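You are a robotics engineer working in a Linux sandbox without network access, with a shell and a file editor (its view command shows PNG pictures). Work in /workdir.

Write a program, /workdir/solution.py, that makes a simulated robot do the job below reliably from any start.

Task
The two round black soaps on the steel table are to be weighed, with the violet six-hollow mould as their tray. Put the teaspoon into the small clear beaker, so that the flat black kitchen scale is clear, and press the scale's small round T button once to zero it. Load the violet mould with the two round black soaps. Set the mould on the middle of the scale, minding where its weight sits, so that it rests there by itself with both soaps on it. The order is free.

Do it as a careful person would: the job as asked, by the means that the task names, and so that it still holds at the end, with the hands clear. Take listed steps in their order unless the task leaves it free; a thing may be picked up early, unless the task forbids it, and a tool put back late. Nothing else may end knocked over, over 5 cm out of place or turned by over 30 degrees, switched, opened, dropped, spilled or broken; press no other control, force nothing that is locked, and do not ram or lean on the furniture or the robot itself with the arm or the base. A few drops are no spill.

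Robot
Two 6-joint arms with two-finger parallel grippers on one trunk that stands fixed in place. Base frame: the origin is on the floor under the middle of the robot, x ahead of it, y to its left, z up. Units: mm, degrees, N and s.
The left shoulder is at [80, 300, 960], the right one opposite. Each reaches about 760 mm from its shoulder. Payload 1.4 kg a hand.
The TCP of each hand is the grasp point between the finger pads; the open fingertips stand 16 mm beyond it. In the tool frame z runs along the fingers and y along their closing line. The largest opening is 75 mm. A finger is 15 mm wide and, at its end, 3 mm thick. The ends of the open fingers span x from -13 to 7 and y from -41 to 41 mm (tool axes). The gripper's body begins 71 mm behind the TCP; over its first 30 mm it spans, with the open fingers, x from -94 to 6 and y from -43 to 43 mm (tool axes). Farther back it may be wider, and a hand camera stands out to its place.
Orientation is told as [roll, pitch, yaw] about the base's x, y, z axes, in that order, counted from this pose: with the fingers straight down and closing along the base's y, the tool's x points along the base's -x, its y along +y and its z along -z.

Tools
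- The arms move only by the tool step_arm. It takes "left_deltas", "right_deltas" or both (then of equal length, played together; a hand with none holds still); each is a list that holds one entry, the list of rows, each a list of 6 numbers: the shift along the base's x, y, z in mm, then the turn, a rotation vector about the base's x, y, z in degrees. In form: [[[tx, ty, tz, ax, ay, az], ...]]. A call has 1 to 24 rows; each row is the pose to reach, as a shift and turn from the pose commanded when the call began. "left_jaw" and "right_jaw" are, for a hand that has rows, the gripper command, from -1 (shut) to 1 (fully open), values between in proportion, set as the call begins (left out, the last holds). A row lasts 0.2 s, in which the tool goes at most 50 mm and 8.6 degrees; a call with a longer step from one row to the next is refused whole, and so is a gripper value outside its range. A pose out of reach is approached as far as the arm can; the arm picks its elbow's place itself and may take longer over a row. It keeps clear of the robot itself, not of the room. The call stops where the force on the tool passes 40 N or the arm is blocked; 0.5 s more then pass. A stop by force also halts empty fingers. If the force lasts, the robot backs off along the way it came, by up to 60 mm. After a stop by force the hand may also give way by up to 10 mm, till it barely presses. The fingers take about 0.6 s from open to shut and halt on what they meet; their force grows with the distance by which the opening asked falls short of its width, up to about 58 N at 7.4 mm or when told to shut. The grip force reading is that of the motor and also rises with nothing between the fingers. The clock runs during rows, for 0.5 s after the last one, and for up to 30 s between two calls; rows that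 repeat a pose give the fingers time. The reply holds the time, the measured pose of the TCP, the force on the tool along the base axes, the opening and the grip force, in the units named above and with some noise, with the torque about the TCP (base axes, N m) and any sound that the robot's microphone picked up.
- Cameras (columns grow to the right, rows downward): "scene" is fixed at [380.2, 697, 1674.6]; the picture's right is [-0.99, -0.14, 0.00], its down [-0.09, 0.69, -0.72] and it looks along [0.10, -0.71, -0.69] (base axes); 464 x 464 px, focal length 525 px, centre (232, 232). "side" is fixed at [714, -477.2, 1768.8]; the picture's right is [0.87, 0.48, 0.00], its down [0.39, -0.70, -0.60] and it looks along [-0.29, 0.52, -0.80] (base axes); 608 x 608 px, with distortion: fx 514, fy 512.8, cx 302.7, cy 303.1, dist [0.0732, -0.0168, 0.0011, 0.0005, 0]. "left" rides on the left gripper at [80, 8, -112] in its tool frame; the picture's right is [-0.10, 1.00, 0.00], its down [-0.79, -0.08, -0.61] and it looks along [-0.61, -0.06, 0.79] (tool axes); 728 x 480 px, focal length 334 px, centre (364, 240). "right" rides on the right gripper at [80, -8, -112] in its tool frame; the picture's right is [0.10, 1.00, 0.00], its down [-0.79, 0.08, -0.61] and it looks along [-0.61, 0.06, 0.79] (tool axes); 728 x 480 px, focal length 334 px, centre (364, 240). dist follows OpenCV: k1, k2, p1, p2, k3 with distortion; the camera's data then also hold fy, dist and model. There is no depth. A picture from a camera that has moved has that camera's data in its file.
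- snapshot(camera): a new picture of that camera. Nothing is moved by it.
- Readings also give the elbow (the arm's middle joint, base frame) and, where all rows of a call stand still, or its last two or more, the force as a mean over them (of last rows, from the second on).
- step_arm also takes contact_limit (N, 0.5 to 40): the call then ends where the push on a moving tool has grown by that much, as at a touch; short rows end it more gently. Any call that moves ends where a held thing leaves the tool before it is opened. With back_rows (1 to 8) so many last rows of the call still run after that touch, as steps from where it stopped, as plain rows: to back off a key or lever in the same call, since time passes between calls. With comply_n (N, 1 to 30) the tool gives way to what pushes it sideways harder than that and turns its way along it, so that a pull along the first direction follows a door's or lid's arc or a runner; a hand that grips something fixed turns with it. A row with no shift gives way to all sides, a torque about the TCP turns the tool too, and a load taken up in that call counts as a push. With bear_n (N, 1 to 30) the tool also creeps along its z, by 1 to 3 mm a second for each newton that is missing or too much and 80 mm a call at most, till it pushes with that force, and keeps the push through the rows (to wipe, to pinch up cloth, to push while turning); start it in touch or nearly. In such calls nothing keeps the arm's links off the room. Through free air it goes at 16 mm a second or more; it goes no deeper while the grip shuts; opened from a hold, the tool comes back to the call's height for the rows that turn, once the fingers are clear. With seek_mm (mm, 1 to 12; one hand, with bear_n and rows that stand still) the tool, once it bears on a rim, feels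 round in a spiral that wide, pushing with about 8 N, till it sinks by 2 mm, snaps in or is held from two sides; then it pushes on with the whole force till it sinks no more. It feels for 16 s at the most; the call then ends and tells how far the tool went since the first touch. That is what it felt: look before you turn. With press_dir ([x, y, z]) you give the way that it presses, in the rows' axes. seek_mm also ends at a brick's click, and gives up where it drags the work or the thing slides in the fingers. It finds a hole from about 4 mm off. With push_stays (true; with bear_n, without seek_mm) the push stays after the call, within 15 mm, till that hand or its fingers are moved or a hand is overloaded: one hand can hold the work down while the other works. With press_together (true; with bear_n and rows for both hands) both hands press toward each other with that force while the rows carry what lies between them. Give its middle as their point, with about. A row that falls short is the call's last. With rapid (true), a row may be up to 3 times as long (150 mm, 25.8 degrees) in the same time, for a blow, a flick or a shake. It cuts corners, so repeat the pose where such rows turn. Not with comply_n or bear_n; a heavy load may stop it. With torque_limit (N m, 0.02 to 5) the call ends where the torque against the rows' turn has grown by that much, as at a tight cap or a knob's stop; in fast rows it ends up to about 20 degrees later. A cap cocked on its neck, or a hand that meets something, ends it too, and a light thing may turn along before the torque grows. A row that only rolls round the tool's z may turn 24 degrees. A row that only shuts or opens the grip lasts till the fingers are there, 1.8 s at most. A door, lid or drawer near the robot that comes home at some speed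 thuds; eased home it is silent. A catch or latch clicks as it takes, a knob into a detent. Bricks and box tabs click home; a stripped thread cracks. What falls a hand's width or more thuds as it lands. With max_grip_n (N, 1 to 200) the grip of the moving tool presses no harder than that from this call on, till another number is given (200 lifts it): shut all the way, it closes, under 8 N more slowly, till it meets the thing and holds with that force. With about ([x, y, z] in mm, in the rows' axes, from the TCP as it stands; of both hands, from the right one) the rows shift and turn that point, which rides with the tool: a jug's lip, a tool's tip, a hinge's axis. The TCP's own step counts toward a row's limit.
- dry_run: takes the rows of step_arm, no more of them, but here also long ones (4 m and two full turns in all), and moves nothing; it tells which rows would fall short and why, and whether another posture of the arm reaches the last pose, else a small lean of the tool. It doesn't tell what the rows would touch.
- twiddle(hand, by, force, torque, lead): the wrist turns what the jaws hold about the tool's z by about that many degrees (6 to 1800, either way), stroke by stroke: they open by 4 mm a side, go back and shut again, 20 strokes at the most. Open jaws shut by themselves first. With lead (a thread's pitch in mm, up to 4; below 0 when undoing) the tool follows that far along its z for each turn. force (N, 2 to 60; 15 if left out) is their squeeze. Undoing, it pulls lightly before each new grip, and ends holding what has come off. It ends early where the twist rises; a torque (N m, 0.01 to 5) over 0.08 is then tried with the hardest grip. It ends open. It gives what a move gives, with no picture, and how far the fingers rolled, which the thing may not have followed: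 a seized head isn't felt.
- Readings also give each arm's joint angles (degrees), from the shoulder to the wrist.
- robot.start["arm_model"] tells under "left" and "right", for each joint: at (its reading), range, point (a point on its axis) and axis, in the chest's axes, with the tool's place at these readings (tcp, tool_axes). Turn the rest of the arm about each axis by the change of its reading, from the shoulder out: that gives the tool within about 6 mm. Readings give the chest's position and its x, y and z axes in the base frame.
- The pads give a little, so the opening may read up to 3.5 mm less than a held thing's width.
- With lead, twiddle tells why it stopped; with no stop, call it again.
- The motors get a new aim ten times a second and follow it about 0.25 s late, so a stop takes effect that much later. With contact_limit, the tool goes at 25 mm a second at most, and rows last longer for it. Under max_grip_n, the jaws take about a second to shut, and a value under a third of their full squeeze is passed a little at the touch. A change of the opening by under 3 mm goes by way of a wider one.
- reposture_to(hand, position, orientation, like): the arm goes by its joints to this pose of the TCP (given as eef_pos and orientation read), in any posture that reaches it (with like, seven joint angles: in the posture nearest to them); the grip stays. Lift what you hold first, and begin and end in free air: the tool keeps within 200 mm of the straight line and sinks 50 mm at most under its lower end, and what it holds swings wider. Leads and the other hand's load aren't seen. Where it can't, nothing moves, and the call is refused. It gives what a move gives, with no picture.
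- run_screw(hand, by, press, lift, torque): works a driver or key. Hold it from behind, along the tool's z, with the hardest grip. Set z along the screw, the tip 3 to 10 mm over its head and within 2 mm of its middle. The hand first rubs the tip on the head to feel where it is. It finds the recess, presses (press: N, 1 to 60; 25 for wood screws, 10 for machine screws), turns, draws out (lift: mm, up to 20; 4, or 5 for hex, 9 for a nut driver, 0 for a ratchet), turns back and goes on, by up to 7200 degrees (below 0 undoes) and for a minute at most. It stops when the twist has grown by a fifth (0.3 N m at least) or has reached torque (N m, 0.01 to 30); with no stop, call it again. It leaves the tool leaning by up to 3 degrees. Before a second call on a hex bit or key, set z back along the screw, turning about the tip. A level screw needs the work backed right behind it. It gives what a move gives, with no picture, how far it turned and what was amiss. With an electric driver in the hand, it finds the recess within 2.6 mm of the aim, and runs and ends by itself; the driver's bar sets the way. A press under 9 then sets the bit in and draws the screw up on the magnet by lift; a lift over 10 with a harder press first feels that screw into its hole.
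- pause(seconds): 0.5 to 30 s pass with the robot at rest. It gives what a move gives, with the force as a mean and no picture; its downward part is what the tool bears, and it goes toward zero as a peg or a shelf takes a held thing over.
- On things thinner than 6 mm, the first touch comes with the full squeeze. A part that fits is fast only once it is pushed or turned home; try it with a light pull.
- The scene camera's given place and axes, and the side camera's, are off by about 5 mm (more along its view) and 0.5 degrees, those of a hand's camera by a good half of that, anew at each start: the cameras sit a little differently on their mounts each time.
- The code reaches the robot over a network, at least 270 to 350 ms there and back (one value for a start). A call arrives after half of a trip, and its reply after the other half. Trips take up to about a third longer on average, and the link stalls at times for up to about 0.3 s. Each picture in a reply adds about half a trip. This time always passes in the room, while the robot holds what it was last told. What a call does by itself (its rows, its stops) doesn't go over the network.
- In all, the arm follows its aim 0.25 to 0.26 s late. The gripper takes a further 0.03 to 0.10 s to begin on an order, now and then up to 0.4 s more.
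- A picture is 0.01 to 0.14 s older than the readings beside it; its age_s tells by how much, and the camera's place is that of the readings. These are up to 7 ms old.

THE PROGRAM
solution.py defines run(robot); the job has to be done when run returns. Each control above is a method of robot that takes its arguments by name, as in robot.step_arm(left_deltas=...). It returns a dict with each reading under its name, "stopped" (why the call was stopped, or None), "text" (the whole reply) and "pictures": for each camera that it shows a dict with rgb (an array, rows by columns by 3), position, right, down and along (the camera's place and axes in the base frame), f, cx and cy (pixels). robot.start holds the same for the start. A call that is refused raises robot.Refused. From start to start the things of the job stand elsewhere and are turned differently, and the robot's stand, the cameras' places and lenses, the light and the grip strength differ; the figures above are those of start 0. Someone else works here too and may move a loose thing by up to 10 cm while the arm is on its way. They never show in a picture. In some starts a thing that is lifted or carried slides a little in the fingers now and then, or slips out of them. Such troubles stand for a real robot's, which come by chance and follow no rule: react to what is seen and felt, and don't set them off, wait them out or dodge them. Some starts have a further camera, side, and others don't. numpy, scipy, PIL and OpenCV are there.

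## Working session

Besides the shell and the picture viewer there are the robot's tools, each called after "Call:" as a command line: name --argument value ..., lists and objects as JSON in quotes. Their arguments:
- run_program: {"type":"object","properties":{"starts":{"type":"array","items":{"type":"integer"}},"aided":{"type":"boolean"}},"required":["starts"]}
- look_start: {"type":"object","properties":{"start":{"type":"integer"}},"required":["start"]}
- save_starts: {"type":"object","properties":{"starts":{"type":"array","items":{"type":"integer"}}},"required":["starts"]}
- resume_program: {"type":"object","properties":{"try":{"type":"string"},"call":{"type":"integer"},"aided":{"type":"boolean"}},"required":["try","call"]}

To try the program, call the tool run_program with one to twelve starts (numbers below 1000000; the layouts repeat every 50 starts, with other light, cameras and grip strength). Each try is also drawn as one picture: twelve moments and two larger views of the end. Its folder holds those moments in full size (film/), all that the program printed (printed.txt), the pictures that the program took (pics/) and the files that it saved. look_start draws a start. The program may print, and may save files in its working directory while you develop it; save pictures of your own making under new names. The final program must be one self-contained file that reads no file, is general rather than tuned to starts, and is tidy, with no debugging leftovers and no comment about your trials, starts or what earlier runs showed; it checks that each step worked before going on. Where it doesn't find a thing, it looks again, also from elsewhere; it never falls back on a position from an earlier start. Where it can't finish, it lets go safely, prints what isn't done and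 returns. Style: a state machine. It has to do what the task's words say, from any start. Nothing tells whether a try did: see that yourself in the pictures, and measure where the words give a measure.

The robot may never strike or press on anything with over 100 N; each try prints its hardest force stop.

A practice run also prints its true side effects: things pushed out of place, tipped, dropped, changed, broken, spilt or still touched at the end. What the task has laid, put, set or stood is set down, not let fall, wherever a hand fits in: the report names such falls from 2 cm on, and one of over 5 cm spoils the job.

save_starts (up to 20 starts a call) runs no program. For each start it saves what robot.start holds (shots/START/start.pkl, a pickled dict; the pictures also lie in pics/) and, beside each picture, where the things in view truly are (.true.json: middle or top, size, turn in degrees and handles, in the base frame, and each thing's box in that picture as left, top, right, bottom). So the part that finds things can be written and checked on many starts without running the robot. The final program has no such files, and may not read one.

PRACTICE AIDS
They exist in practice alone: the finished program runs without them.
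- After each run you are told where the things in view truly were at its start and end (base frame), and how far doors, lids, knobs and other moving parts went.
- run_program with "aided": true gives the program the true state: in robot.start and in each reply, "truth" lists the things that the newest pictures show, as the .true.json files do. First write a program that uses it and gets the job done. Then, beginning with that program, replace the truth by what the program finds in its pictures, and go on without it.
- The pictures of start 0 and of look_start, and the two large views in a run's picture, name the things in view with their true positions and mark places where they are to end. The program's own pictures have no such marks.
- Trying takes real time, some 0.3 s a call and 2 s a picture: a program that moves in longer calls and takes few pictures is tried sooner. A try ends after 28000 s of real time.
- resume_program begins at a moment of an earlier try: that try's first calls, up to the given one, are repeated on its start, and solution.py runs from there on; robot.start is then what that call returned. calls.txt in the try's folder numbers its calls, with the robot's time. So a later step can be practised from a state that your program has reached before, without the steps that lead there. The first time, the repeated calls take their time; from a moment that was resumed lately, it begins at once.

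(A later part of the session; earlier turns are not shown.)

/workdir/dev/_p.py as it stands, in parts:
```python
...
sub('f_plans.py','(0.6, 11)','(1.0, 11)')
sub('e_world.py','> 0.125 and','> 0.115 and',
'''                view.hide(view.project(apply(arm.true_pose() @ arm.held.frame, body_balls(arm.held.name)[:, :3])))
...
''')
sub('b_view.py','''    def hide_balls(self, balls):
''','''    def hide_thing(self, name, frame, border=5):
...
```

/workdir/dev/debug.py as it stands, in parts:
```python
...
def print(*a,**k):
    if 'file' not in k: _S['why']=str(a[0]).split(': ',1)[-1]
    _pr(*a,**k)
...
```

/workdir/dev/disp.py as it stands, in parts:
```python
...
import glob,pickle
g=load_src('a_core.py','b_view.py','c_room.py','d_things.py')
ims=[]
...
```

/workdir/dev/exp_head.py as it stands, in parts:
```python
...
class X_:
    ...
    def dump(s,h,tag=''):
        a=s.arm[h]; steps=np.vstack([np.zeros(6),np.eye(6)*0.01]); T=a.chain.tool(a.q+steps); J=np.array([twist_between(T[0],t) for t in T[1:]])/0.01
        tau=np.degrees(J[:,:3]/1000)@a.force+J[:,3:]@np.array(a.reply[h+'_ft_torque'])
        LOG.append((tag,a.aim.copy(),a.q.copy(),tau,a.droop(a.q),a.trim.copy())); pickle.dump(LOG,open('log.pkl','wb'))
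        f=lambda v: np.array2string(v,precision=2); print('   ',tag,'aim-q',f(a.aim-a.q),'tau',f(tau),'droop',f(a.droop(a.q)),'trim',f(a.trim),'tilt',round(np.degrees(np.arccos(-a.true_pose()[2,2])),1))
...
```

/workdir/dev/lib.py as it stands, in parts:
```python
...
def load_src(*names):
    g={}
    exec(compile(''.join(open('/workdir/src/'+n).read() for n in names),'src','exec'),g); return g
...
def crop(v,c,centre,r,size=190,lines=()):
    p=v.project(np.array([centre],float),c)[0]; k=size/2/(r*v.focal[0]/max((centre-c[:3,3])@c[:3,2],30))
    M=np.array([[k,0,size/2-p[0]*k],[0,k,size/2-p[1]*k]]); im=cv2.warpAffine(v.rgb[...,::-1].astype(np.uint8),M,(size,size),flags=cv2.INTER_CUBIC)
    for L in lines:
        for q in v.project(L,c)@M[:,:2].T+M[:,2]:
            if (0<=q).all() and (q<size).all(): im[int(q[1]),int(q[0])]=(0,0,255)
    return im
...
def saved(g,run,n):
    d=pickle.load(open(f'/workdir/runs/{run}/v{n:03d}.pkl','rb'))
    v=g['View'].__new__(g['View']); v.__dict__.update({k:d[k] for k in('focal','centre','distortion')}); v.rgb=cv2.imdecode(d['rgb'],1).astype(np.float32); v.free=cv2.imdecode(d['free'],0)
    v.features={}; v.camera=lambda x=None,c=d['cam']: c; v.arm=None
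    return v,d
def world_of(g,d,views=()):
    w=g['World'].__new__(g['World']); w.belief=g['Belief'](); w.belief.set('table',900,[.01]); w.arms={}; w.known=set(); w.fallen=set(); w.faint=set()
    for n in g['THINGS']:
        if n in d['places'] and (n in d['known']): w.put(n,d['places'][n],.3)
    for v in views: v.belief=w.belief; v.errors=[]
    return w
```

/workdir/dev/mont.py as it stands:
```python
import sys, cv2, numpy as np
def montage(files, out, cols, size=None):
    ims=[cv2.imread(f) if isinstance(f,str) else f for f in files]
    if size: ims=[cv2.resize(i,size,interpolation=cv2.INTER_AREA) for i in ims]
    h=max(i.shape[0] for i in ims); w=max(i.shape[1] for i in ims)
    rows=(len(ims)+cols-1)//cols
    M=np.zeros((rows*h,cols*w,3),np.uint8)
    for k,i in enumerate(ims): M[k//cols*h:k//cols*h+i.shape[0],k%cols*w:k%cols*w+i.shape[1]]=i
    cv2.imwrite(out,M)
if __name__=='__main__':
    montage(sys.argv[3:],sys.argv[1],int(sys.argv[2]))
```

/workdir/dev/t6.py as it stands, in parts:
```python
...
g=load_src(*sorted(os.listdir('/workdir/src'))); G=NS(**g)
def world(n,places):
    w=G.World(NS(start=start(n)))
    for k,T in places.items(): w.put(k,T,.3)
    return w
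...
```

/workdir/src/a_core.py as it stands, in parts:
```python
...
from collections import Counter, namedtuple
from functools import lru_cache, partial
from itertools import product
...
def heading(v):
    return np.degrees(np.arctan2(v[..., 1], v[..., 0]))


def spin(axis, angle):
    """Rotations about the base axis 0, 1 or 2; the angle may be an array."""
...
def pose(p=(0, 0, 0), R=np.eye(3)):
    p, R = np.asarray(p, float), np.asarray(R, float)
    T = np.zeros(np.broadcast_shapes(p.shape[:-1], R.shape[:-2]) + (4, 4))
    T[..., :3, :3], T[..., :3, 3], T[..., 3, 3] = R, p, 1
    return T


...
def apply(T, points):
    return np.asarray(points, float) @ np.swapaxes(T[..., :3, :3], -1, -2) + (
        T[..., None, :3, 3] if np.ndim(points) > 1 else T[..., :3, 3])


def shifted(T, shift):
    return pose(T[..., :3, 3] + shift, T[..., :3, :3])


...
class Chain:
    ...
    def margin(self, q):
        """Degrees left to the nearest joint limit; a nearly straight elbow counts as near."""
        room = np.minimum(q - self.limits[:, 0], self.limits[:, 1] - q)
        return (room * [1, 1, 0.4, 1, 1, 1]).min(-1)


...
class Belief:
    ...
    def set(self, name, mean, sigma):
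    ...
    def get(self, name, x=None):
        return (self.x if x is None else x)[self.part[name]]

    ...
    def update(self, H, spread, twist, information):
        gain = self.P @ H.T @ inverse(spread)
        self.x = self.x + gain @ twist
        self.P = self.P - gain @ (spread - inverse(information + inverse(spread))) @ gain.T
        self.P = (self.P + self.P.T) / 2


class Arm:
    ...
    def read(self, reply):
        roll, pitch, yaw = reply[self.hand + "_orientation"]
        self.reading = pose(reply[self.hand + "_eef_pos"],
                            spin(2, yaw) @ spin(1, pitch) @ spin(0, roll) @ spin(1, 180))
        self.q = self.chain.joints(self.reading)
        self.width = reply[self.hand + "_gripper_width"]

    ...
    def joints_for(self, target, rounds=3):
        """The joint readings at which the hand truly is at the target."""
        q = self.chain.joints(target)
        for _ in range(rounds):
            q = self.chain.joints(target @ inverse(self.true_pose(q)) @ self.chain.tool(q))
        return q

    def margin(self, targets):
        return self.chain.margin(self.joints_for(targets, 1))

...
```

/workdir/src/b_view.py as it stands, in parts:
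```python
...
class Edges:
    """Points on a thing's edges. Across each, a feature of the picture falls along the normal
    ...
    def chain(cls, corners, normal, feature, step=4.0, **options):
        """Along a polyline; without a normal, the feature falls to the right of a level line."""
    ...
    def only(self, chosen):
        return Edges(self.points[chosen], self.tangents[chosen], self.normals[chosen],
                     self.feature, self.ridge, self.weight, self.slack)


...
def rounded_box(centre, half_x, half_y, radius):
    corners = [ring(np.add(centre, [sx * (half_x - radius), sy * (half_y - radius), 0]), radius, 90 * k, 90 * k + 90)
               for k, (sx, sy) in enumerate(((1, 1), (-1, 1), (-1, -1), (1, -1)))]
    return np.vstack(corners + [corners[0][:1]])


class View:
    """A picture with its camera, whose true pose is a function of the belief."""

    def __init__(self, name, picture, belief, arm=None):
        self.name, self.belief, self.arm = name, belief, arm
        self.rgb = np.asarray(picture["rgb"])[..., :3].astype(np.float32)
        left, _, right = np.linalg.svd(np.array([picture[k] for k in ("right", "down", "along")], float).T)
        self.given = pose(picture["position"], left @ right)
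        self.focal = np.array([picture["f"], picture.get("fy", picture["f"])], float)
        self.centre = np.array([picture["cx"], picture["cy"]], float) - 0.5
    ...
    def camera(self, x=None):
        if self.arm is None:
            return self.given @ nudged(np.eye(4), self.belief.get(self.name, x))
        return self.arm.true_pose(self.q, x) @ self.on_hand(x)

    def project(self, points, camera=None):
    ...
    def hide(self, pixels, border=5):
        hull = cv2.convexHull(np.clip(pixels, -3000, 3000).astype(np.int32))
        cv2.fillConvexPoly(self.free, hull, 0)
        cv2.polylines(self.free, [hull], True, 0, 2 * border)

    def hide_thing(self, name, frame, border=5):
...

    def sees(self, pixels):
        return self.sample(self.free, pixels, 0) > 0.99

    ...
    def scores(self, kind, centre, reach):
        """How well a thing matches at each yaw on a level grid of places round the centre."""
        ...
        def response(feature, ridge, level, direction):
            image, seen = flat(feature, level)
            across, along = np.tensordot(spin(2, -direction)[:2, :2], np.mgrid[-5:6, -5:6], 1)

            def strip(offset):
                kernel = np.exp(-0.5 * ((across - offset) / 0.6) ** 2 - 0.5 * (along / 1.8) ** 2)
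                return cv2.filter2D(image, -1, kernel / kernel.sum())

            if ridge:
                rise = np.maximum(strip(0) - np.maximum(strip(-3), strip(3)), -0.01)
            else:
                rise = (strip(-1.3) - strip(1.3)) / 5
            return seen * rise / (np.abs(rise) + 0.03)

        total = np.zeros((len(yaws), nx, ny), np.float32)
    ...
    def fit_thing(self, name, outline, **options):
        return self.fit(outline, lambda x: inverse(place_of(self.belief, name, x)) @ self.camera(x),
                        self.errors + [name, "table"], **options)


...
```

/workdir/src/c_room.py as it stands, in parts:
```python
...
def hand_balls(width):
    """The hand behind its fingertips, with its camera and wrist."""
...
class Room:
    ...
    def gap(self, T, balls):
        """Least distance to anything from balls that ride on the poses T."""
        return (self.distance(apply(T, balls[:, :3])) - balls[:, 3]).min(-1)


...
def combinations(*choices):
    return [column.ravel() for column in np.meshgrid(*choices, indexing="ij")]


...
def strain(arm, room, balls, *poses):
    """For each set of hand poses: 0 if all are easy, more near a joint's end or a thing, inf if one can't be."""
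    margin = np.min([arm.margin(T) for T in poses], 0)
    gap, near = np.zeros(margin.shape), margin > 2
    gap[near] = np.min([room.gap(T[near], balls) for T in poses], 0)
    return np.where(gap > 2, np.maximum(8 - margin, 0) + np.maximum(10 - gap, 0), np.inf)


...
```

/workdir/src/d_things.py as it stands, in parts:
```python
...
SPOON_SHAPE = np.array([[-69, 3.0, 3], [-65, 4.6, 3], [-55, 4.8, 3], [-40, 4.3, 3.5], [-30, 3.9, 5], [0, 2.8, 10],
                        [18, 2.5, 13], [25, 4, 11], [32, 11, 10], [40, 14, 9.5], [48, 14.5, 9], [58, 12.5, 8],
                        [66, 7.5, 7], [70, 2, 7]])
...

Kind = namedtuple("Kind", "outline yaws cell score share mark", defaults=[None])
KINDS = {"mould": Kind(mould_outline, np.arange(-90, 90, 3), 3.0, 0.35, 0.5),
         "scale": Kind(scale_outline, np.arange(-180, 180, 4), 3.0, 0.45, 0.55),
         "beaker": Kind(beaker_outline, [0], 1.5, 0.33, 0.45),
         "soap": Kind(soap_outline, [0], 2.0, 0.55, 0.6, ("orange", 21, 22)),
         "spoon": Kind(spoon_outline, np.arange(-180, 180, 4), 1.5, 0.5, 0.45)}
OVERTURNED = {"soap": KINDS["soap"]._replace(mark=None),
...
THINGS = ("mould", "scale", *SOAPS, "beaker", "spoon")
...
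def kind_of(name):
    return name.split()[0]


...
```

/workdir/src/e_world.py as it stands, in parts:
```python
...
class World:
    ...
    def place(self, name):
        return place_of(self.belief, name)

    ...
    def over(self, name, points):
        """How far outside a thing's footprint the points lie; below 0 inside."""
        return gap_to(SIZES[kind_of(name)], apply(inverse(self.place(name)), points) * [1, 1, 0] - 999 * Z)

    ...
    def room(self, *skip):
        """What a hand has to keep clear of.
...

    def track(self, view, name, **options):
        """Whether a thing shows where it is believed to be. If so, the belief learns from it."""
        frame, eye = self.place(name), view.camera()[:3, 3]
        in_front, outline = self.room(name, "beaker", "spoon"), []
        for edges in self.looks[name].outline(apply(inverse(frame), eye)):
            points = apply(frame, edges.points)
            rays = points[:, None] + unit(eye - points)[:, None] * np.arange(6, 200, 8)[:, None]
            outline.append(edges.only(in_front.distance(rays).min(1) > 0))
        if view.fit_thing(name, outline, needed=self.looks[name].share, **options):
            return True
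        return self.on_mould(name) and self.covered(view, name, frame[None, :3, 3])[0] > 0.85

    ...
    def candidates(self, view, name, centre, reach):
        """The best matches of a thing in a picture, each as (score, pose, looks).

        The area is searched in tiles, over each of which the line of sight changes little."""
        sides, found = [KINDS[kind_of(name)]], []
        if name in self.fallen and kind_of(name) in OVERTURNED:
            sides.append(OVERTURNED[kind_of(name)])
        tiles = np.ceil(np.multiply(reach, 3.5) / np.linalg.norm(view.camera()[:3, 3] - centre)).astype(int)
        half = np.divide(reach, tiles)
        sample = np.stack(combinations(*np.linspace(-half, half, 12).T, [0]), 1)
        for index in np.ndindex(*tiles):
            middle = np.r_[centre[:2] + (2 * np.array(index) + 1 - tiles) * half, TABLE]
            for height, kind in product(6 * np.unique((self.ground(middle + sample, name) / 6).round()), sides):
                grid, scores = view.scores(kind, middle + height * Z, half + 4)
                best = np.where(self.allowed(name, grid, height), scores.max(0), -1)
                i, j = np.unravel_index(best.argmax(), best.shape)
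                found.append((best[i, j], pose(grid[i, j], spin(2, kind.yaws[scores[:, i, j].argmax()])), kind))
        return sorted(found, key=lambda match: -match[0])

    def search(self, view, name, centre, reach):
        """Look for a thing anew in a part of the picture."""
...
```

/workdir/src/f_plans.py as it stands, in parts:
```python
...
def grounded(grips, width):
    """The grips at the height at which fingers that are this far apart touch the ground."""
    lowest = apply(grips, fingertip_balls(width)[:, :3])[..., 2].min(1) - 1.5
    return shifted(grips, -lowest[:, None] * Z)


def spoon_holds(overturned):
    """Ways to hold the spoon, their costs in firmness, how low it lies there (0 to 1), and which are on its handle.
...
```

```bash
cd /workdir/dev; sed -n 1,45p lib.py; head -8 t6.py; sed -n '/^class Chain/,/^class Belief/p' ../src/a_core.py | head -70
```

```text
import sys,pickle,json,glob,os,numpy as np,cv2
np.set_printoptions(precision=1,suppress=True,linewidth=170)
def load_src(*names):
    g={}
    exec(compile(''.join(open('/workdir/src/'+n).read() for n in names),'src','exec'),g); return g
def start(n): return pickle.load(open(f'/workdir/shots/{n}/start.pkl','rb'))
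def truth(n):
    d={}
    for f in sorted(glob.glob(f'/workdir/shots/{n}/pics/*.true.json')):
        for t in json.load(open(f))['things']:
            L=d.setdefault(t['name'].split()[-1],[])
            if not any(u.get('centre')==t.get('centre') for u in L): L.append(t)
    return d
ALL=[n for n in range(50) if n!=16]
def dataset(g,pattern='/workdir/runs/012_start*/data.pkl'):
    """yields (n, tag, view, true camera, truth) with cameras calibrated on the true mould"""
    from types import SimpleNamespace as NS
    G=NS(**g); HOL=[(x,y) for x in(-40.5,40.5) for y in(-79,0,79)]
    M=[G.Edges.chain(G.rounded_box([0,0,30],86,125.5,12),None,'violet',5)]+[G.Edges.chain(G.ring([x,y,30],33)[::-1],None,'violet',5) for x,y in HOL]
    for f in sorted(glob.glob(pattern)):
        n=int(f.split('start')[1].split('/')[0]); st,D=pickle.load(open(f,'rb')); T=truth(n%50)
        b=G.Belief(); arms={h:G.Arm(NS(start=st),b,h) for h in G.HANDS}; b.set('table',900,[.01]); b.set('mould',[*T['mould'][0]['centre'][:2],0,0],[.01]*4)
        for h in G.HANDS: G.View(h,st['pictures'][h],b,arms[h]).fit_fingers()
        for cam,tag,r,rd in D:
            for h in G.HANDS: arms[h].read(rd[h])
            if cam in arms: b.fade(cam+' play',.3,G.Arm.PLAY)
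            v=G.View(cam,r['pictures'][cam],b,arms.get(cam))
            if cam in arms: v.hide_fingers()
            v.fit_thing('mould',M,coarse=(tag=='first'),reach=None if cam in arms else 12,needed=.45)
            for t in r['truth']:
                k=t['name'].split()[-1]
                if k in('teaspoon','beaker'): T[k]=[t]
            yield n,cam+' '+tag,v,v.camera(),dict(T)
def crop(v,c,centre,r,size=190,lines=()):
    p=v.project(np.array([centre],float),c)[0]; k=size/2/(r*v.focal[0]/max((centre-c[:3,3])@c[:3,2],30))
    M=np.array([[k,0,size/2-p[0]*k],[0,k,size/2-p[1]*k]]); im=cv2.warpAffine(v.rgb[...,::-1].astype(np.uint8),M,(size,size),flags=cv2.INTER_CUBIC)
    for L in lines:
        for q in v.project(L,c)@M[:,:2].T+M[:,2]:
            if (0<=q).all() and (q<size).all(): im[int(q[1]),int(q[0])]=(0,0,255)
    return im
def cached(g,tags=None):
    for n,tag,d,c,T in pickle.load(open('/tmp/views.pkl','rb')):
        if tags and tag not in tags: continue
        v=g['View'].__new__(g['View']); v.__dict__.update(d); v.rgb=v.rgb.astype(np.float32); v.features={}; v.camera=lambda x=None,c=c: c; v.arm=None
        yield n,tag,v,c,T
from lib import *
from types import SimpleNamespace as NS
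g=load_src(*sorted(os.listdir('/workdir/src'))); G=NS(**g)
def world(n,places):
    w=G.World(NS(start=start(n)))
    for k,T in places.items(): w.put(k,T,.3)
    return w
if __name__=='__main__':
class Chain:
    """Closed-form kinematics: base yaw, three pitch joints, side swing and roll."""

    def __init__(self, start, hand):
        model = start["arm_model"][hand]
        used = [i for i, axis in enumerate(model["axis"]) if np.any(axis)]
        points = np.array(model["point"])[used] + start["chest position"]
        axes = unit(np.array(model["axis"])[used])
        tool = pose(np.add(model["tcp"], start["chest position"]), np.array(model["tool_axes"]).T)
        wrist = points[5] + axes[5] * ((points[4] - points[5]) @ axes[5])
        self.base = np.r_[points[0, :2], points[1, 2]]
        self.offset = np.linalg.norm(points[1, :2] - points[0, :2])
        self.links = np.linalg.norm(np.diff([points[1], points[2], points[3], wrist], axis=0), axis=1)
        self.wrist = apply(inverse(tool), wrist) * [1, 0, 1]
        q = self.joints(tool)
        self.limits = np.array(model["range"])[used] + (q - np.array(model["at"])[used])[:, None]
        spans = np.diff(self.limits[4:]) / 2
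        self.limits[0], self.limits[2, 0], self.limits[4:] = (-120, 120), 10, np.hstack([-spans, spans])

    def skeleton(self, q):
        """Shoulder, elbow, wrist pitch joint and wrist centre."""
        pitch = np.radians(np.cumsum(q[..., 1:4], axis=-1))
        zero = np.zeros(q.shape[:-1] + (1,))
        out = self.offset + np.concatenate([zero, np.cumsum(self.links * np.sin(pitch), -1)], -1)
        up = np.concatenate([zero, np.cumsum(self.links * np.cos(pitch), -1)], -1)
        yaw = np.radians(q[..., :1])
        return self.base + np.stack([out * np.cos(yaw), out * np.sin(yaw), up], -1)

    def tool(self, q):
        R = spin(2, q[..., 0]) @ spin(1, q[..., 1:4].sum(-1)) @ spin(0, q[..., 4]) @ spin(2, q[..., 5])
        return pose(self.skeleton(q)[..., 3, :] - R @ self.wrist, R)

    def joints(self, T):
        w = apply(T, self.wrist) - self.base
        yaw = heading(w)
        M = spin(2, -yaw) @ T[..., :3, :3]
        pitch = np.arctan2(M[..., 0, 2], M[..., 2, 2])
        pitch = np.where(pitch < -1, pitch + 2 * np.pi, pitch)
        a, b, c = self.links
        out = np.hypot(w[..., 0], w[..., 1]) - self.offset - c * np.sin(pitch)
        up = w[..., 2] - c * np.cos(pitch)
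        bend = (out ** 2 + up ** 2 - a * a - b * b) / (2 * a * b)
        elbow = np.arccos(np.clip(bend, -1, 1))
        shoulder = np.arctan2(out, up) - np.arctan2(b * np.sin(elbow), a + b * np.cos(elbow))
        side = -np.arcsin(np.clip(M[..., 1, 2], -1, 1))
        roll = np.arctan2(M[..., 1, 0], M[..., 1, 1])
        elbow_or_gap = np.where(bend > 1, 1 - bend, elbow)
        return np.stack([yaw, *np.degrees([shoulder, elbow_or_gap, pitch - shoulder - elbow, side, roll])], -1)

    def within(self, q, margin):
        return np.clip(q, self.limits[:, 0] + margin, self.limits[:, 1] - margin)

    def margin(self, q):
        """Degrees left to the nearest joint limit; a nearly straight elbow counts as near."""
        room = np.minimum(q - self.limits[:, 0], self.limits[:, 1] - q)
        return (room * [1, 1, 0.4, 1, 1, 1]).min(-1)


# ---------------------------------------------------------------- what is believed about the world

class Belief:
```

```bash
cd /workdir/dev; cat > g27.py <<'E'
from t6 import *
globals().update({k:v for k,v in g.items() if not k.startswith('__') and k not in('G',)})
v,d=saved(g,'045_start27',14); w=world(27,{k:T for k,T in d['places'].items()})
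holds,firm,low,onh=spoon_holds(False); c=np.array(combinations([-5,-20,-30,-40],[0,180],np.linspace(-20,55,11),range(-20,21,10))).T
arms=list(w.arms.values()); room=w.room('spoon')
print(w.place('spoon')[:3,3],heading(w.place('spoon')[:3,0]))
for skew in (0,-15,15,-30,30):
    op=26+.4*abs(skew); grips=pose(R=spin(2,skew))@grounded(holds,op); P=w.place('spoon')@grips
    for a in arms:
        s=strain(a,room,hand_balls(op),P,shifted(P,25*Z)); tot=s+firm+(1+12*low)*(skew/13)**2
        for k in np.argsort(tot)[:5]:
            if np.isfinite(tot[k]): print(skew,a.hand,c[k],'strain %.1f firm %.1f tot %.1f'%(s[k],firm[k],tot[k]),'margin',a.margin(P[k]).round(1),a.margin(shifted(P[k],25*Z)).round(1),'gap',room.gap(P[k],hand_balls(op)).round(1), a.joints_for(P[k]).round())
print(arms[0].chain.limits)
E
python3 g27.py
```

```text
[634.1 113.5 918. ] 117.60505679247362
0 left [-20.  180.   47.5 -10. ] strain 0.9 firm 7.0 tot 7.8 margin 10.2 7.1 gap 10.1 [-14.  51.  35.  51.  28.  42.]
0 left [-20. 180.  40. -20.] strain 0.0 firm 10.7 tot 10.7 margin 11.7 8.9 gap 11.4 [-18.  49.  39.  49.  15.  46.]
0 left [-30.  180.   47.5 -10. ] strain 3.2 firm 8.5 tot 11.7 margin 8.4 4.8 gap 15.6 [-15.  54.  31.  53.  28.  42.]
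0 left [-20. 180.  55.   0.] strain 1.4 firm 11.3 tot 12.7 margin 9.5 6.6 gap 10.1 [-10.  54.  34.  49.  40.  36.]
0 left [-20. 180.  55. -10.] strain 0.1 firm 13.8 tot 13.8 margin 15.5 13.5 gap 9.9 [-12.  46.  49.  37.  35.  40.]
-15 left [ -5. 180.  40. -20.] strain 0.8 firm 10.9 tot 13.0 margin 10.4 7.2 gap 16.5 [-14.  50.  36.  57.  27.  62.]
-15 left [ -5.   0. -20. -20.] strain 3.0 firm 10.2 tot 14.5 margin 5.0 5.0 gap 14.5 [ -12.   52.   34.   67.   10. -113.]
-15 left [ -5.  180.   47.5 -20. ] strain 0.0 firm 14.5 tot 15.8 margin 13.7 11.3 gap 14.6 [-12.  47.  44.  49.  35.  62.]
-15 left [-20. 180.  40. -20.] strain 3.0 firm 10.7 tot 16.6 margin 8.7 5.0 gap 16.5 [-15.  52.  32.  58.  26.  60.]
-15 left [-20.  180.   47.5 -20. ] strain 0.0 firm 14.3 tot 17.3 margin 12.5 9.9 gap 14.6 [-13.  49.  41.  49.  34.  60.]
15 left [-20.  180.   47.5 -10. ] strain 0.0 firm 7.0 tot 9.9 margin 13.8 11.4 gap 10.2 [-16.  47.  44.  41.  16.  29.]
15 left [-20.  180.   47.5   0. ] strain 3.1 firm 4.5 tot 10.6 margin 9.0 5.7 gap 9.2 [-14.  53.  33.  51.  24.  24.]
15 left [-20. 180.  40. -20.] strain 0.0 firm 10.7 tot 13.6 margin 11.7 8.9 gap 16.5 [-20.  49.  39.  47.   4.  33.]
15 left [-30.  180.   47.5 -10. ] strain 0.0 firm 8.5 tot 15.4 margin 11.8 9.2 gap 15.6 [-17.  50.  40.  43.  16.  28.]
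15 left [-20. 180.  55.   0.] strain 2.5 firm 11.3 tot 16.7 margin 16.1 14.2 gap 7.5 [-13.  46.  50.  33.  28.  22.]
30 left [ -5. 180.  40. -10.] strain 1.0 firm 4.7 tot 11.1 margin 10.2 7.0 gap 17.7 [-19.  50.  36.  52.   1.  17.]
30 left [ -5.  180.   47.5   0. ] strain 0.0 firm 6.3 tot 11.7 margin 15.7 13.6 gap 16.0 [-15.  44.  49.  39.  13.  12.]
30 left [ -5. 180.  40.   0.] strain 5.1 firm 2.7 tot 13.1 margin 7.3 2.9 gap 18.2 [-16.  54.  28.  58.  11.  13.]
30 left [ -5.  180.   47.5 -10. ] strain 0.0 firm 8.4 tot 13.7 margin 17.5 15.5 gap 15.6 [-18.  42.  54.  35.   4.  17.]
30 left [ -5.  180.   47.5  10. ] strain 0.0 firm 8.4 tot 13.7 margin 13.4 11.0 gap 15.6 [-12.  47.  44.  43.  21.   7.]
[[-120.   120. ]
 [ -88.   118. ]
 [  10.   161.2]
 [ -74.2  101.8]
 [ -88.    88. ]
 [-118.   118. ]]
```

```bash
cd /workdir/dev; cat > edge0.py <<'E'
from lib import *
import re
g=load_src(*sorted(os.listdir('/workdir/src'))); G=type('G',(),g)
C=[]
for f in sorted(glob.glob('/workdir/runs/0[2-4]?_start*/log.txt')):
    run=f.split('/')[-2]
    if int(run[:3])<24: continue
    L=open(f).read().split('\n'); seen=set()
    for i,l in enumerate(L):
        m=re.search(r'pic (\d+) (left|right)',l)
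        if not m: continue
        nxt=[]
        for x in L[i+1:]:
            if '      ' not in x.split(' c')[1][:12] if ' c' in x else True: break
            nxt.append(x)
        if not any('cand spoon' in x for x in nxt): continue
        p=f'/workdir/runs/{run}/v{int(m[1]):03d}.pkl'
        if not os.path.exists(p): continue
        d=pickle.load(open(p,'rb')); t=d['truth'].get('teaspoon')
        if 'scale' not in d['known'] or not d['truth']: continue
        S=d['places']['scale']; ts=[u for u in d['truth'].get('scale',[])]
        if t:
            t=t[0]; c=np.array(t['centre'],float); ends=c+np.array([[-69],[69]])*(g['spin'](2,t['yaw'])@g['X'])
            o=g['gap_to'](g['SIZES']['scale'],g['apply'](g['inverse'](S),ends)*[1,1,0]-999*g['Z'])
            kind='off' if o.min()>0 or c[2]>940 else 'edge' if o.max()>0 else 'on'
        else: kind='off'
        C.append((run,int(m[1]),kind,any('ok spoon' in x for x in nxt)))
import collections; print(collections.Counter((c[2],c[3]) for c in C)); pickle.dump(C,open('/tmp/edge.pkl','wb'))
print([c[:2] for c in C if c[2]=='on' and not c[3]]); print([c[:2] for c in C if c[2]=='edge' and not c[3]]); print([c[:2] for c in C if c[2]=='off' and c[3]])
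E
python3 edge0.py
```

```text
Counter({('on', True): 315, ('off', False): 125, ('edge', True): 80, ('edge', False): 23, ('on', False): 6, ('off', True): 5})
[('024_start26', 8), ('024_start26', 9), ('024_start26', 52), ('024_start26', 53), ('027_start32', 56), ('032_start26', 27)]
[('032_start12', 32), ('032_start12', 33), ('045_start27', 36), ('045_start27', 37), ('045_start27', 38), ('045_start31', 30), ('045_start31', 31), ('045_start31', 32), ('045_start31', 42), ('045_start31', 43), ('045_start31', 44), ('045_start31', 54), ('045_start31', 55), ('045_start31', 56), ('045_start31', 66), ('045_start31', 67), ('045_start31', 68), ('045_start31', 78), ('045_start31', 79), ('045_start31', 80), ('045_start5', 22), ('045_start5', 23), ('045_start5', 24)]
[('043_start167', 53), ('043_start167', 141), ('044_start175', 22), ('045_start19', 33), ('045_start19', 47)]
```

```bash
cd /workdir/dev; rm -rf /tmp/src_old; cp -r ../src /tmp/src_old; ./p <<'E'
sub('a_core.py','from functools import','from copy import copy\nfrom functools import')
sub('b_view.py','''    def sees(self, pixels):
''','''    def only(self, corners):
        """The same picture with all masked out but the area between these points."""
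        view = copy(self)
        view.free = self.free * cv2.fillConvexPoly(0 * self.free, hull(self.project(corners)), 1)
        return view

    def sees(self, pixels):
''','''        hull = cv2.convexHull(np.clip(pixels, -3000, 3000).astype(np.int32))
        cv2.fillConvexPoly(self.free, hull, 0)
        cv2.polylines(self.free, [hull], True, 0, 2 * border)
''','''        cv2.fillConvexPoly(self.free, hull(pixels), 0)
        cv2.polylines(self.free, [hull(pixels)], True, 0, 2 * border)
''','''class View:
''','''def hull(pixels):
    return cv2.convexHull(np.clip(pixels, -3000, 3000).astype(np.int32))


class View:
''','''            return seen * rise / (np.abs(rise) + 0.03)
''','''            return np.where(seen, rise / (np.abs(rise) + 0.03), kind.unseen)
''')
sub('d_things.py','''"outline yaws cell score share mark", defaults=[None])''','''"outline yaws cell score share mark unseen", defaults=[None, 0.0])''',
'1.5, 0.5, 0.45)}','1.5, 0.5, 0.45, unseen=0.35)}')
sub('e_world.py','''    def track(self, view, name, **options):
''','''    def backdrop(self, view, name):
        """The part of a picture in which a thing has clear edges: the spoon has them only against the black scale."""
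        top = rounded_box(18 * Z, 108, 83, 18)
        return view.only(apply(self.place("scale"), top)) if name == "spoon" else view

    def track(self, view, name, **options):
''','''        if view.fit_thing(name, outline,''','''        if self.backdrop(view, name).fit_thing(name, outline,''',
'''view.scores(kind, middle''','''self.backdrop(view, name).scores(kind, middle''')
E
cat > edge1.py <<'E'
from lib import *
import random
def load(d):
    g={}; exec(compile(''.join(open(d+'/'+n).read() for n in sorted(os.listdir(d)) if n.endswith('.py')),'src','exec'),g); return g
GS={'old':load('/tmp/src_old'),'new':load('/workdir/src')}
C=pickle.load(open('/tmp/edge.pkl','rb')); random.seed(1)
C=[c for c in C if c[2]=='edge' and (not c[3] or random.random()<.4) or c[2]=='on' and (not c[3] or random.random()<.1) or c[2]=='off' and (c[3] or random.random()<.5)]
def test(g,c,fallen):
    v,d=saved(g,c[0],c[1]); v.arm=True; d['known']=d['known']-{'spoon'}; w=world_of(g,d,[v]); w.looks={n:g['KINDS'][g['kind_of'](n)] for n in g['THINGS']}; w.as_fallen=set()
    if fallen: w.fallen.add('spoon')
    w.track(v,'scale'); t=d['truth'].get('teaspoon')
    best=[]; cand=w.candidates
    def c2(*a): r=cand(*a); best.append(r[0][0]); return r
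    w.candidates=c2
    ok=w.search(v,'spoon',w.place('scale')[:3,3],(170,170))
    if not ok: return 'none',best[0],0,0
    if not t: return 'FALSE',best[0],0,0
    P=w.place('spoon'); e=np.linalg.norm(P[:2,3]-t[0]['centre'][:2]); a=(g['heading'](P[:3,0])-t[0]['yaw']+180)%360-180
    return ('good' if e<16 and abs(a)<8 else 'FALSE'),best[0],e,a
def one(c): return c,{k:test(GS[k],c,c[2]!='on' or not c[3]) for k in sys.argv[1:]}
from multiprocessing import Pool
import collections
with Pool(2) as p: R=p.map(one,C,4)
for k in sys.argv[1:]: print(k,sorted(collections.Counter((c[2],r[k][0]) for c,r in R).items()))
for c,r in R:
    if any(x[0]!=('none' if c[2]=='off' else 'good') for x in r.values()): print(*c[:3],' | '.join('%s %.2f %.0f %.0f'%x for x in r.values()))
E
nproc; time python3 edge1.py old new
```

```text
built
2
Still running in the background as job /tmp/bash_jobs.1000/8080c501896c (pid 9409).
```

```bash
cat /tmp/bash_jobs.1000/8080c501896c/stdout /tmp/bash_jobs.1000/8080c501896c/stderr | cut -c1-200 | head -90
```

```text
built
2
old [(('edge', 'good'), 38), (('edge', 'none'), 23), (('off', 'FALSE'), 5), (('off', 'none'), 59), (('on', 'FALSE'), 1), (('on', 'good'), 32), (('on', 'none'), 5)]
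new [(('edge', 'FALSE'), 2), (('edge', 'good'), 38), (('edge', 'none'), 21), (('off', 'none'), 64), (('on', 'FALSE'), 1), (('on', 'good'), 37)]
024_start26 8 on none 0.49 0 0 | good 0.57 7 -1
024_start26 9 on none 0.49 0 0 | good 0.57 4 -1
024_start26 52 on none 0.47 0 0 | good 0.53 6 5
024_start26 53 on none 0.49 0 0 | good 0.54 1 4
028_start135 130 on FALSE 0.58 9 -174 | FALSE 0.60 45 -180
032_start12 32 edge none 0.50 0 0 | none 0.47 0 0
032_start12 33 edge none 0.43 0 0 | none 0.48 0 0
032_start26 27 on none 0.50 0 0 | good 0.57 3 -1
042_start152 17 edge good 0.71 12 1 | FALSE 0.67 26 -0
043_start167 53 off FALSE 0.52 255 132 | none 0.48 0 0
044_start175 22 off FALSE 0.52 315 176 | none 0.48 0 0
045_start19 21 off FALSE 0.51 372 140 | none 0.48 0 0
045_start19 33 off FALSE 0.51 372 140 | none 0.47 0 0
045_start19 47 off FALSE 0.52 372 139 | none 0.48 0 0
045_start27 36 edge none 0.44 0 0 | good 0.54 7 -5
045_start27 37 edge none 0.50 0 0 | FALSE 0.54 18 1
045_start27 38 edge none 0.44 0 0 | none 0.50 0 0
045_start31 30 edge none 0.50 0 0 | none 0.46 0 0
045_start31 31 edge none 0.46 0 0 | none 0.47 0 0
045_start31 32 edge none 0.41 0 0 | none 0.45 0 0
045_start31 42 edge none 0.49 0 0 | none 0.46 0 0
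045_start31 43 edge none 0.45 0 0 | none 0.48 0 0
045_start31 44 edge none 0.40 0 0 | none 0.45 0 0
045_start31 54 edge none 0.50 0 0 | none 0.46 0 0
045_start31 55 edge none 0.47 0 0 | none 0.48 0 0
045_start31 56 edge none 0.41 0 0 | none 0.46 0 0
045_start31 66 edge none 0.50 0 0 | none 0.47 0 0
045_start31 67 edge none 0.46 0 0 | none 0.48 0 0
045_start31 68 edge none 0.41 0 0 | none 0.44 0 0
045_start31 78 edge none 0.49 0 0 | none 0.45 0 0
045_start31 79 edge none 0.43 0 0 | none 0.48 0 0
045_start31 80 edge none 0.40 0 0 | none 0.45 0 0
045_start5 22 edge none 0.49 0 0 | none 0.48 0 0
045_start5 23 edge none 0.40 0 0 | none 0.43 0 0
045_start5 24 edge none 0.41 0 0 | none 0.45 0 0

real	14m27.257s
user	27m26.210s
sys	0m28.654s
```

```bash
cd /workdir/dev; cat > edge2.py <<'E'
exec(open('edge1.py').read().split('C=pickle')[0])
from mont import montage
g=GS['new']; G=type('G',(),g); ims=[]
for run,n in eval(sys.argv[1]):
    v,d=saved(g,run,n); v.arm=True; d['known']=d['known']-{'spoon'}; w=world_of(g,d,[v]); w.looks={n:g['KINDS'][g['kind_of'](n)] for n in g['THINGS']}; w.as_fallen=set(); w.fallen.add('spoon'); w.track(v,'scale')
    t=d['truth']['teaspoon'][0]; c=np.array(t['centre'],float)
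    s,T,k=w.candidates(v,'spoon',w.place('scale')[:3,3],(170,170))[0]
    L=[g['apply'](T,k.outline(np.array([0,0,1.]))[0].points)]
    im=crop(v,v.camera(),c,120,size=400,lines=[np.repeat(L[0],1,0)]); 
    for q in L: pass
    cv2.putText(im,f"{run} {n} {s:.2f} z{c[2]:.0f} tilt{t.get('tilt')}",(4,14),0,.45,(0,255,0)); ims.append(cv2.dilate(im,np.ones((1,1))))
montage(ims,'m.png',3)
E
python3 edge2.py "[('032_start12',32),('042_start152',17),('045_start27',37),('045_start31',30),('045_start5',22),('045_start31',78)]"
```

```text
(no output)
```

View /workdir/dev/m.png

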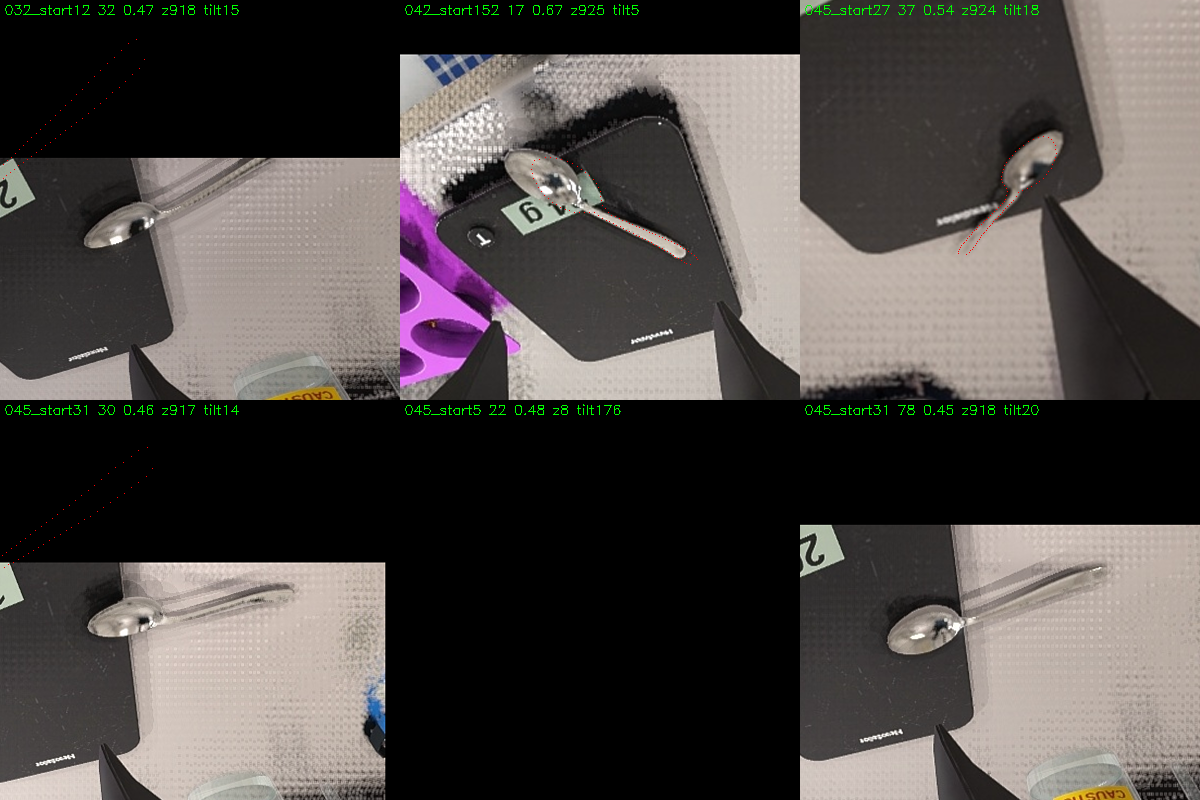

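```bash
cd /workdir/dev; cp /tmp/src_old/*.py ../src/; cat > edge3.py <<'E'
exec(open('edge1.py').read().split('C=pickle')[0])
g=GS['new']; globals().update({k:v for k,v in g.items() if not k.startswith('__')})
def bowl(first):
    sh=SPOON_SHAPE[SPOON_SHAPE[:,0]>=first]
    rim=np.vstack([sh*[1,-1,1],sh[::-1]]); E=[Edges.chain(rim,None,'light',2)]
    return Kind(lambda eye:E,np.arange(-180,180,4),1.5,.5,.45)
C=pickle.load(open('/tmp/edge.pkl','rb')); random.seed(1)
C=[c for c in C if c[2]=='edge' and not c[3] and c[0]!='045_start5' or c[2]=='edge' and random.random()<.08 or c[2]=='off' and (c[3] or random.random()<.3)]
def one(c):
    v,d=saved(g,c[0],c[1]); v.arm=True; d['known']=d['known']-{'spoon'}; w=world_of(g,d,[v]); w.looks={n:KINDS[kind_of(n)] for n in THINGS}; w.track(v,'scale'); t=d['truth'].get('teaspoon'); out=[]
    for first in (18,25):
        K=bowl(first); grid,scores=v.scores(K,apply(w.place('scale'),18*Z),(160,135))
        for score,R in zip(scores,spin(2,K.yaws)): score*=(w.over('scale',grid+55*R[:,0])<0)&(w.over('scale',grid-60*R[:,0])>0)
        k,i,j=np.unravel_index(scores.argmax(),scores.shape)
        e=(grid[i,j]-t[0]['centre'])@spin(2,t[0]['yaw']) if t else np.zeros(3); a=(K.yaws[k]-t[0]['yaw']+180)%360-180 if t else 0
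        out.append('%.2f %4.0f %4.0f %4.0f'%(scores[k,i,j],e[0],e[1],a) if c[2]=='edge' else '%.2f'%scores[k,i,j])
    return c,out
from multiprocessing import Pool
with Pool(2) as p: R=p.map(one,C,4)
for c,o in R:
    if c[2]=='edge': print(*c,' | '.join(o))
for n in (0,1): print(sorted(o[n] for c,o in R if c[2]=='off')[::-1][:14])
E
time python3 edge3.py
```

```text
024_start49 8 edge True 0.65   12 -138   11 | 0.72   -8 -139    7
026_start72 8 edge True 0.75   -4    0    2 | 0.75   -2   -4    6
027_start102 13 edge True 0.66   74  111  149 | 0.71   87   97  141
027_start102 17 edge True 0.71   86   -1  166 | 0.75   87    2  170
032_start12 32 edge False 0.63   67  -41   -4 | 0.68   66  -41   -4
032_start12 33 edge False 0.71    1  -10    8 | 0.73    3  -17   16
034_start114 10 edge True 0.71   96  -11  171 | 0.78   97   -8  175
042_start151 13 edge True 0.69   95 -128   64 | 0.71  101 -129   72
042_start151 17 edge True 0.75   90   -3  171 | 0.77   91   -4  171
043_start172 13 edge True 0.76    1   -1    2 | 0.76    1   -1    2
044_start178 10 edge True 0.82   -4    2   -1 | 0.81   -3   -1    3
044_start178 14 edge True 0.74   90   -9  167 | 0.78   91   -6  171
045_start27 36 edge False 0.59   -8   -4   -2 | 0.60   -7    1   -6
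045_start27 37 edge False 0.68  142   91  126 | 0.70  149   72  118
045_start27 38 edge False 0.67   89  148  -42 | 0.70   93  151  -46
045_start31 30 edge False 0.63  102  -19   26 | 0.73  101  -13   18
045_start31 31 edge False 0.67   78  -15   10 | 0.70   78  -18   14
045_start31 32 edge False 0.45  105  -18   26 | 0.51  102  -12   18
045_start31 42 edge False 0.53   99  -12    8 | 0.57  101  -20   16
045_start31 43 edge False 0.63   79  -16    4 | 0.68   95  -20   16
045_start31 44 edge False 0.43  164   16 -140 | 0.46  102  -19   16
045_start31 54 edge False 0.61   98  -37   15 | 0.68   97  -34   11
045_start31 55 edge False 0.66  105  -50   35 | 0.65  105  -50   35
045_start31 56 edge False 0.50   99  -36   15 | 0.50   98  -33   11
045_start31 66 edge False 0.67   82  -80    1 | 0.70   83  -77   -3
045_start31 67 edge False 0.65   86  -94   21 | 0.65   78  -73   -3
045_start31 68 edge False 0.46   84  -79    1 | 0.46  117 -126   65
045_start31 78 edge False 0.70    1   -2   13 | 0.71    2   -5   17
045_start31 79 edge False 0.72    1   -2   13 | 0.72    1   -2   13
045_start31 80 edge False 0.62    0   -5   17 | 0.66    0   -5   17
045_start5 23 edge False 0.62  -21   38  140 | 0.64  -35   24  116
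['0.68', '0.67', '0.65', '0.65', '0.65', '0.65', '0.64', '0.64', '0.64', '0.64', '0.64', '0.63', '0.63', '0.63']
['0.70', '0.70', '0.69', '0.69', '0.69', '0.69', '0.69', '0.69', '0.69', '0.68', '0.68', '0.68', '0.68', '0.68']
real	0m46.549s
user	1m26.308s
sys	0m1.378s
```

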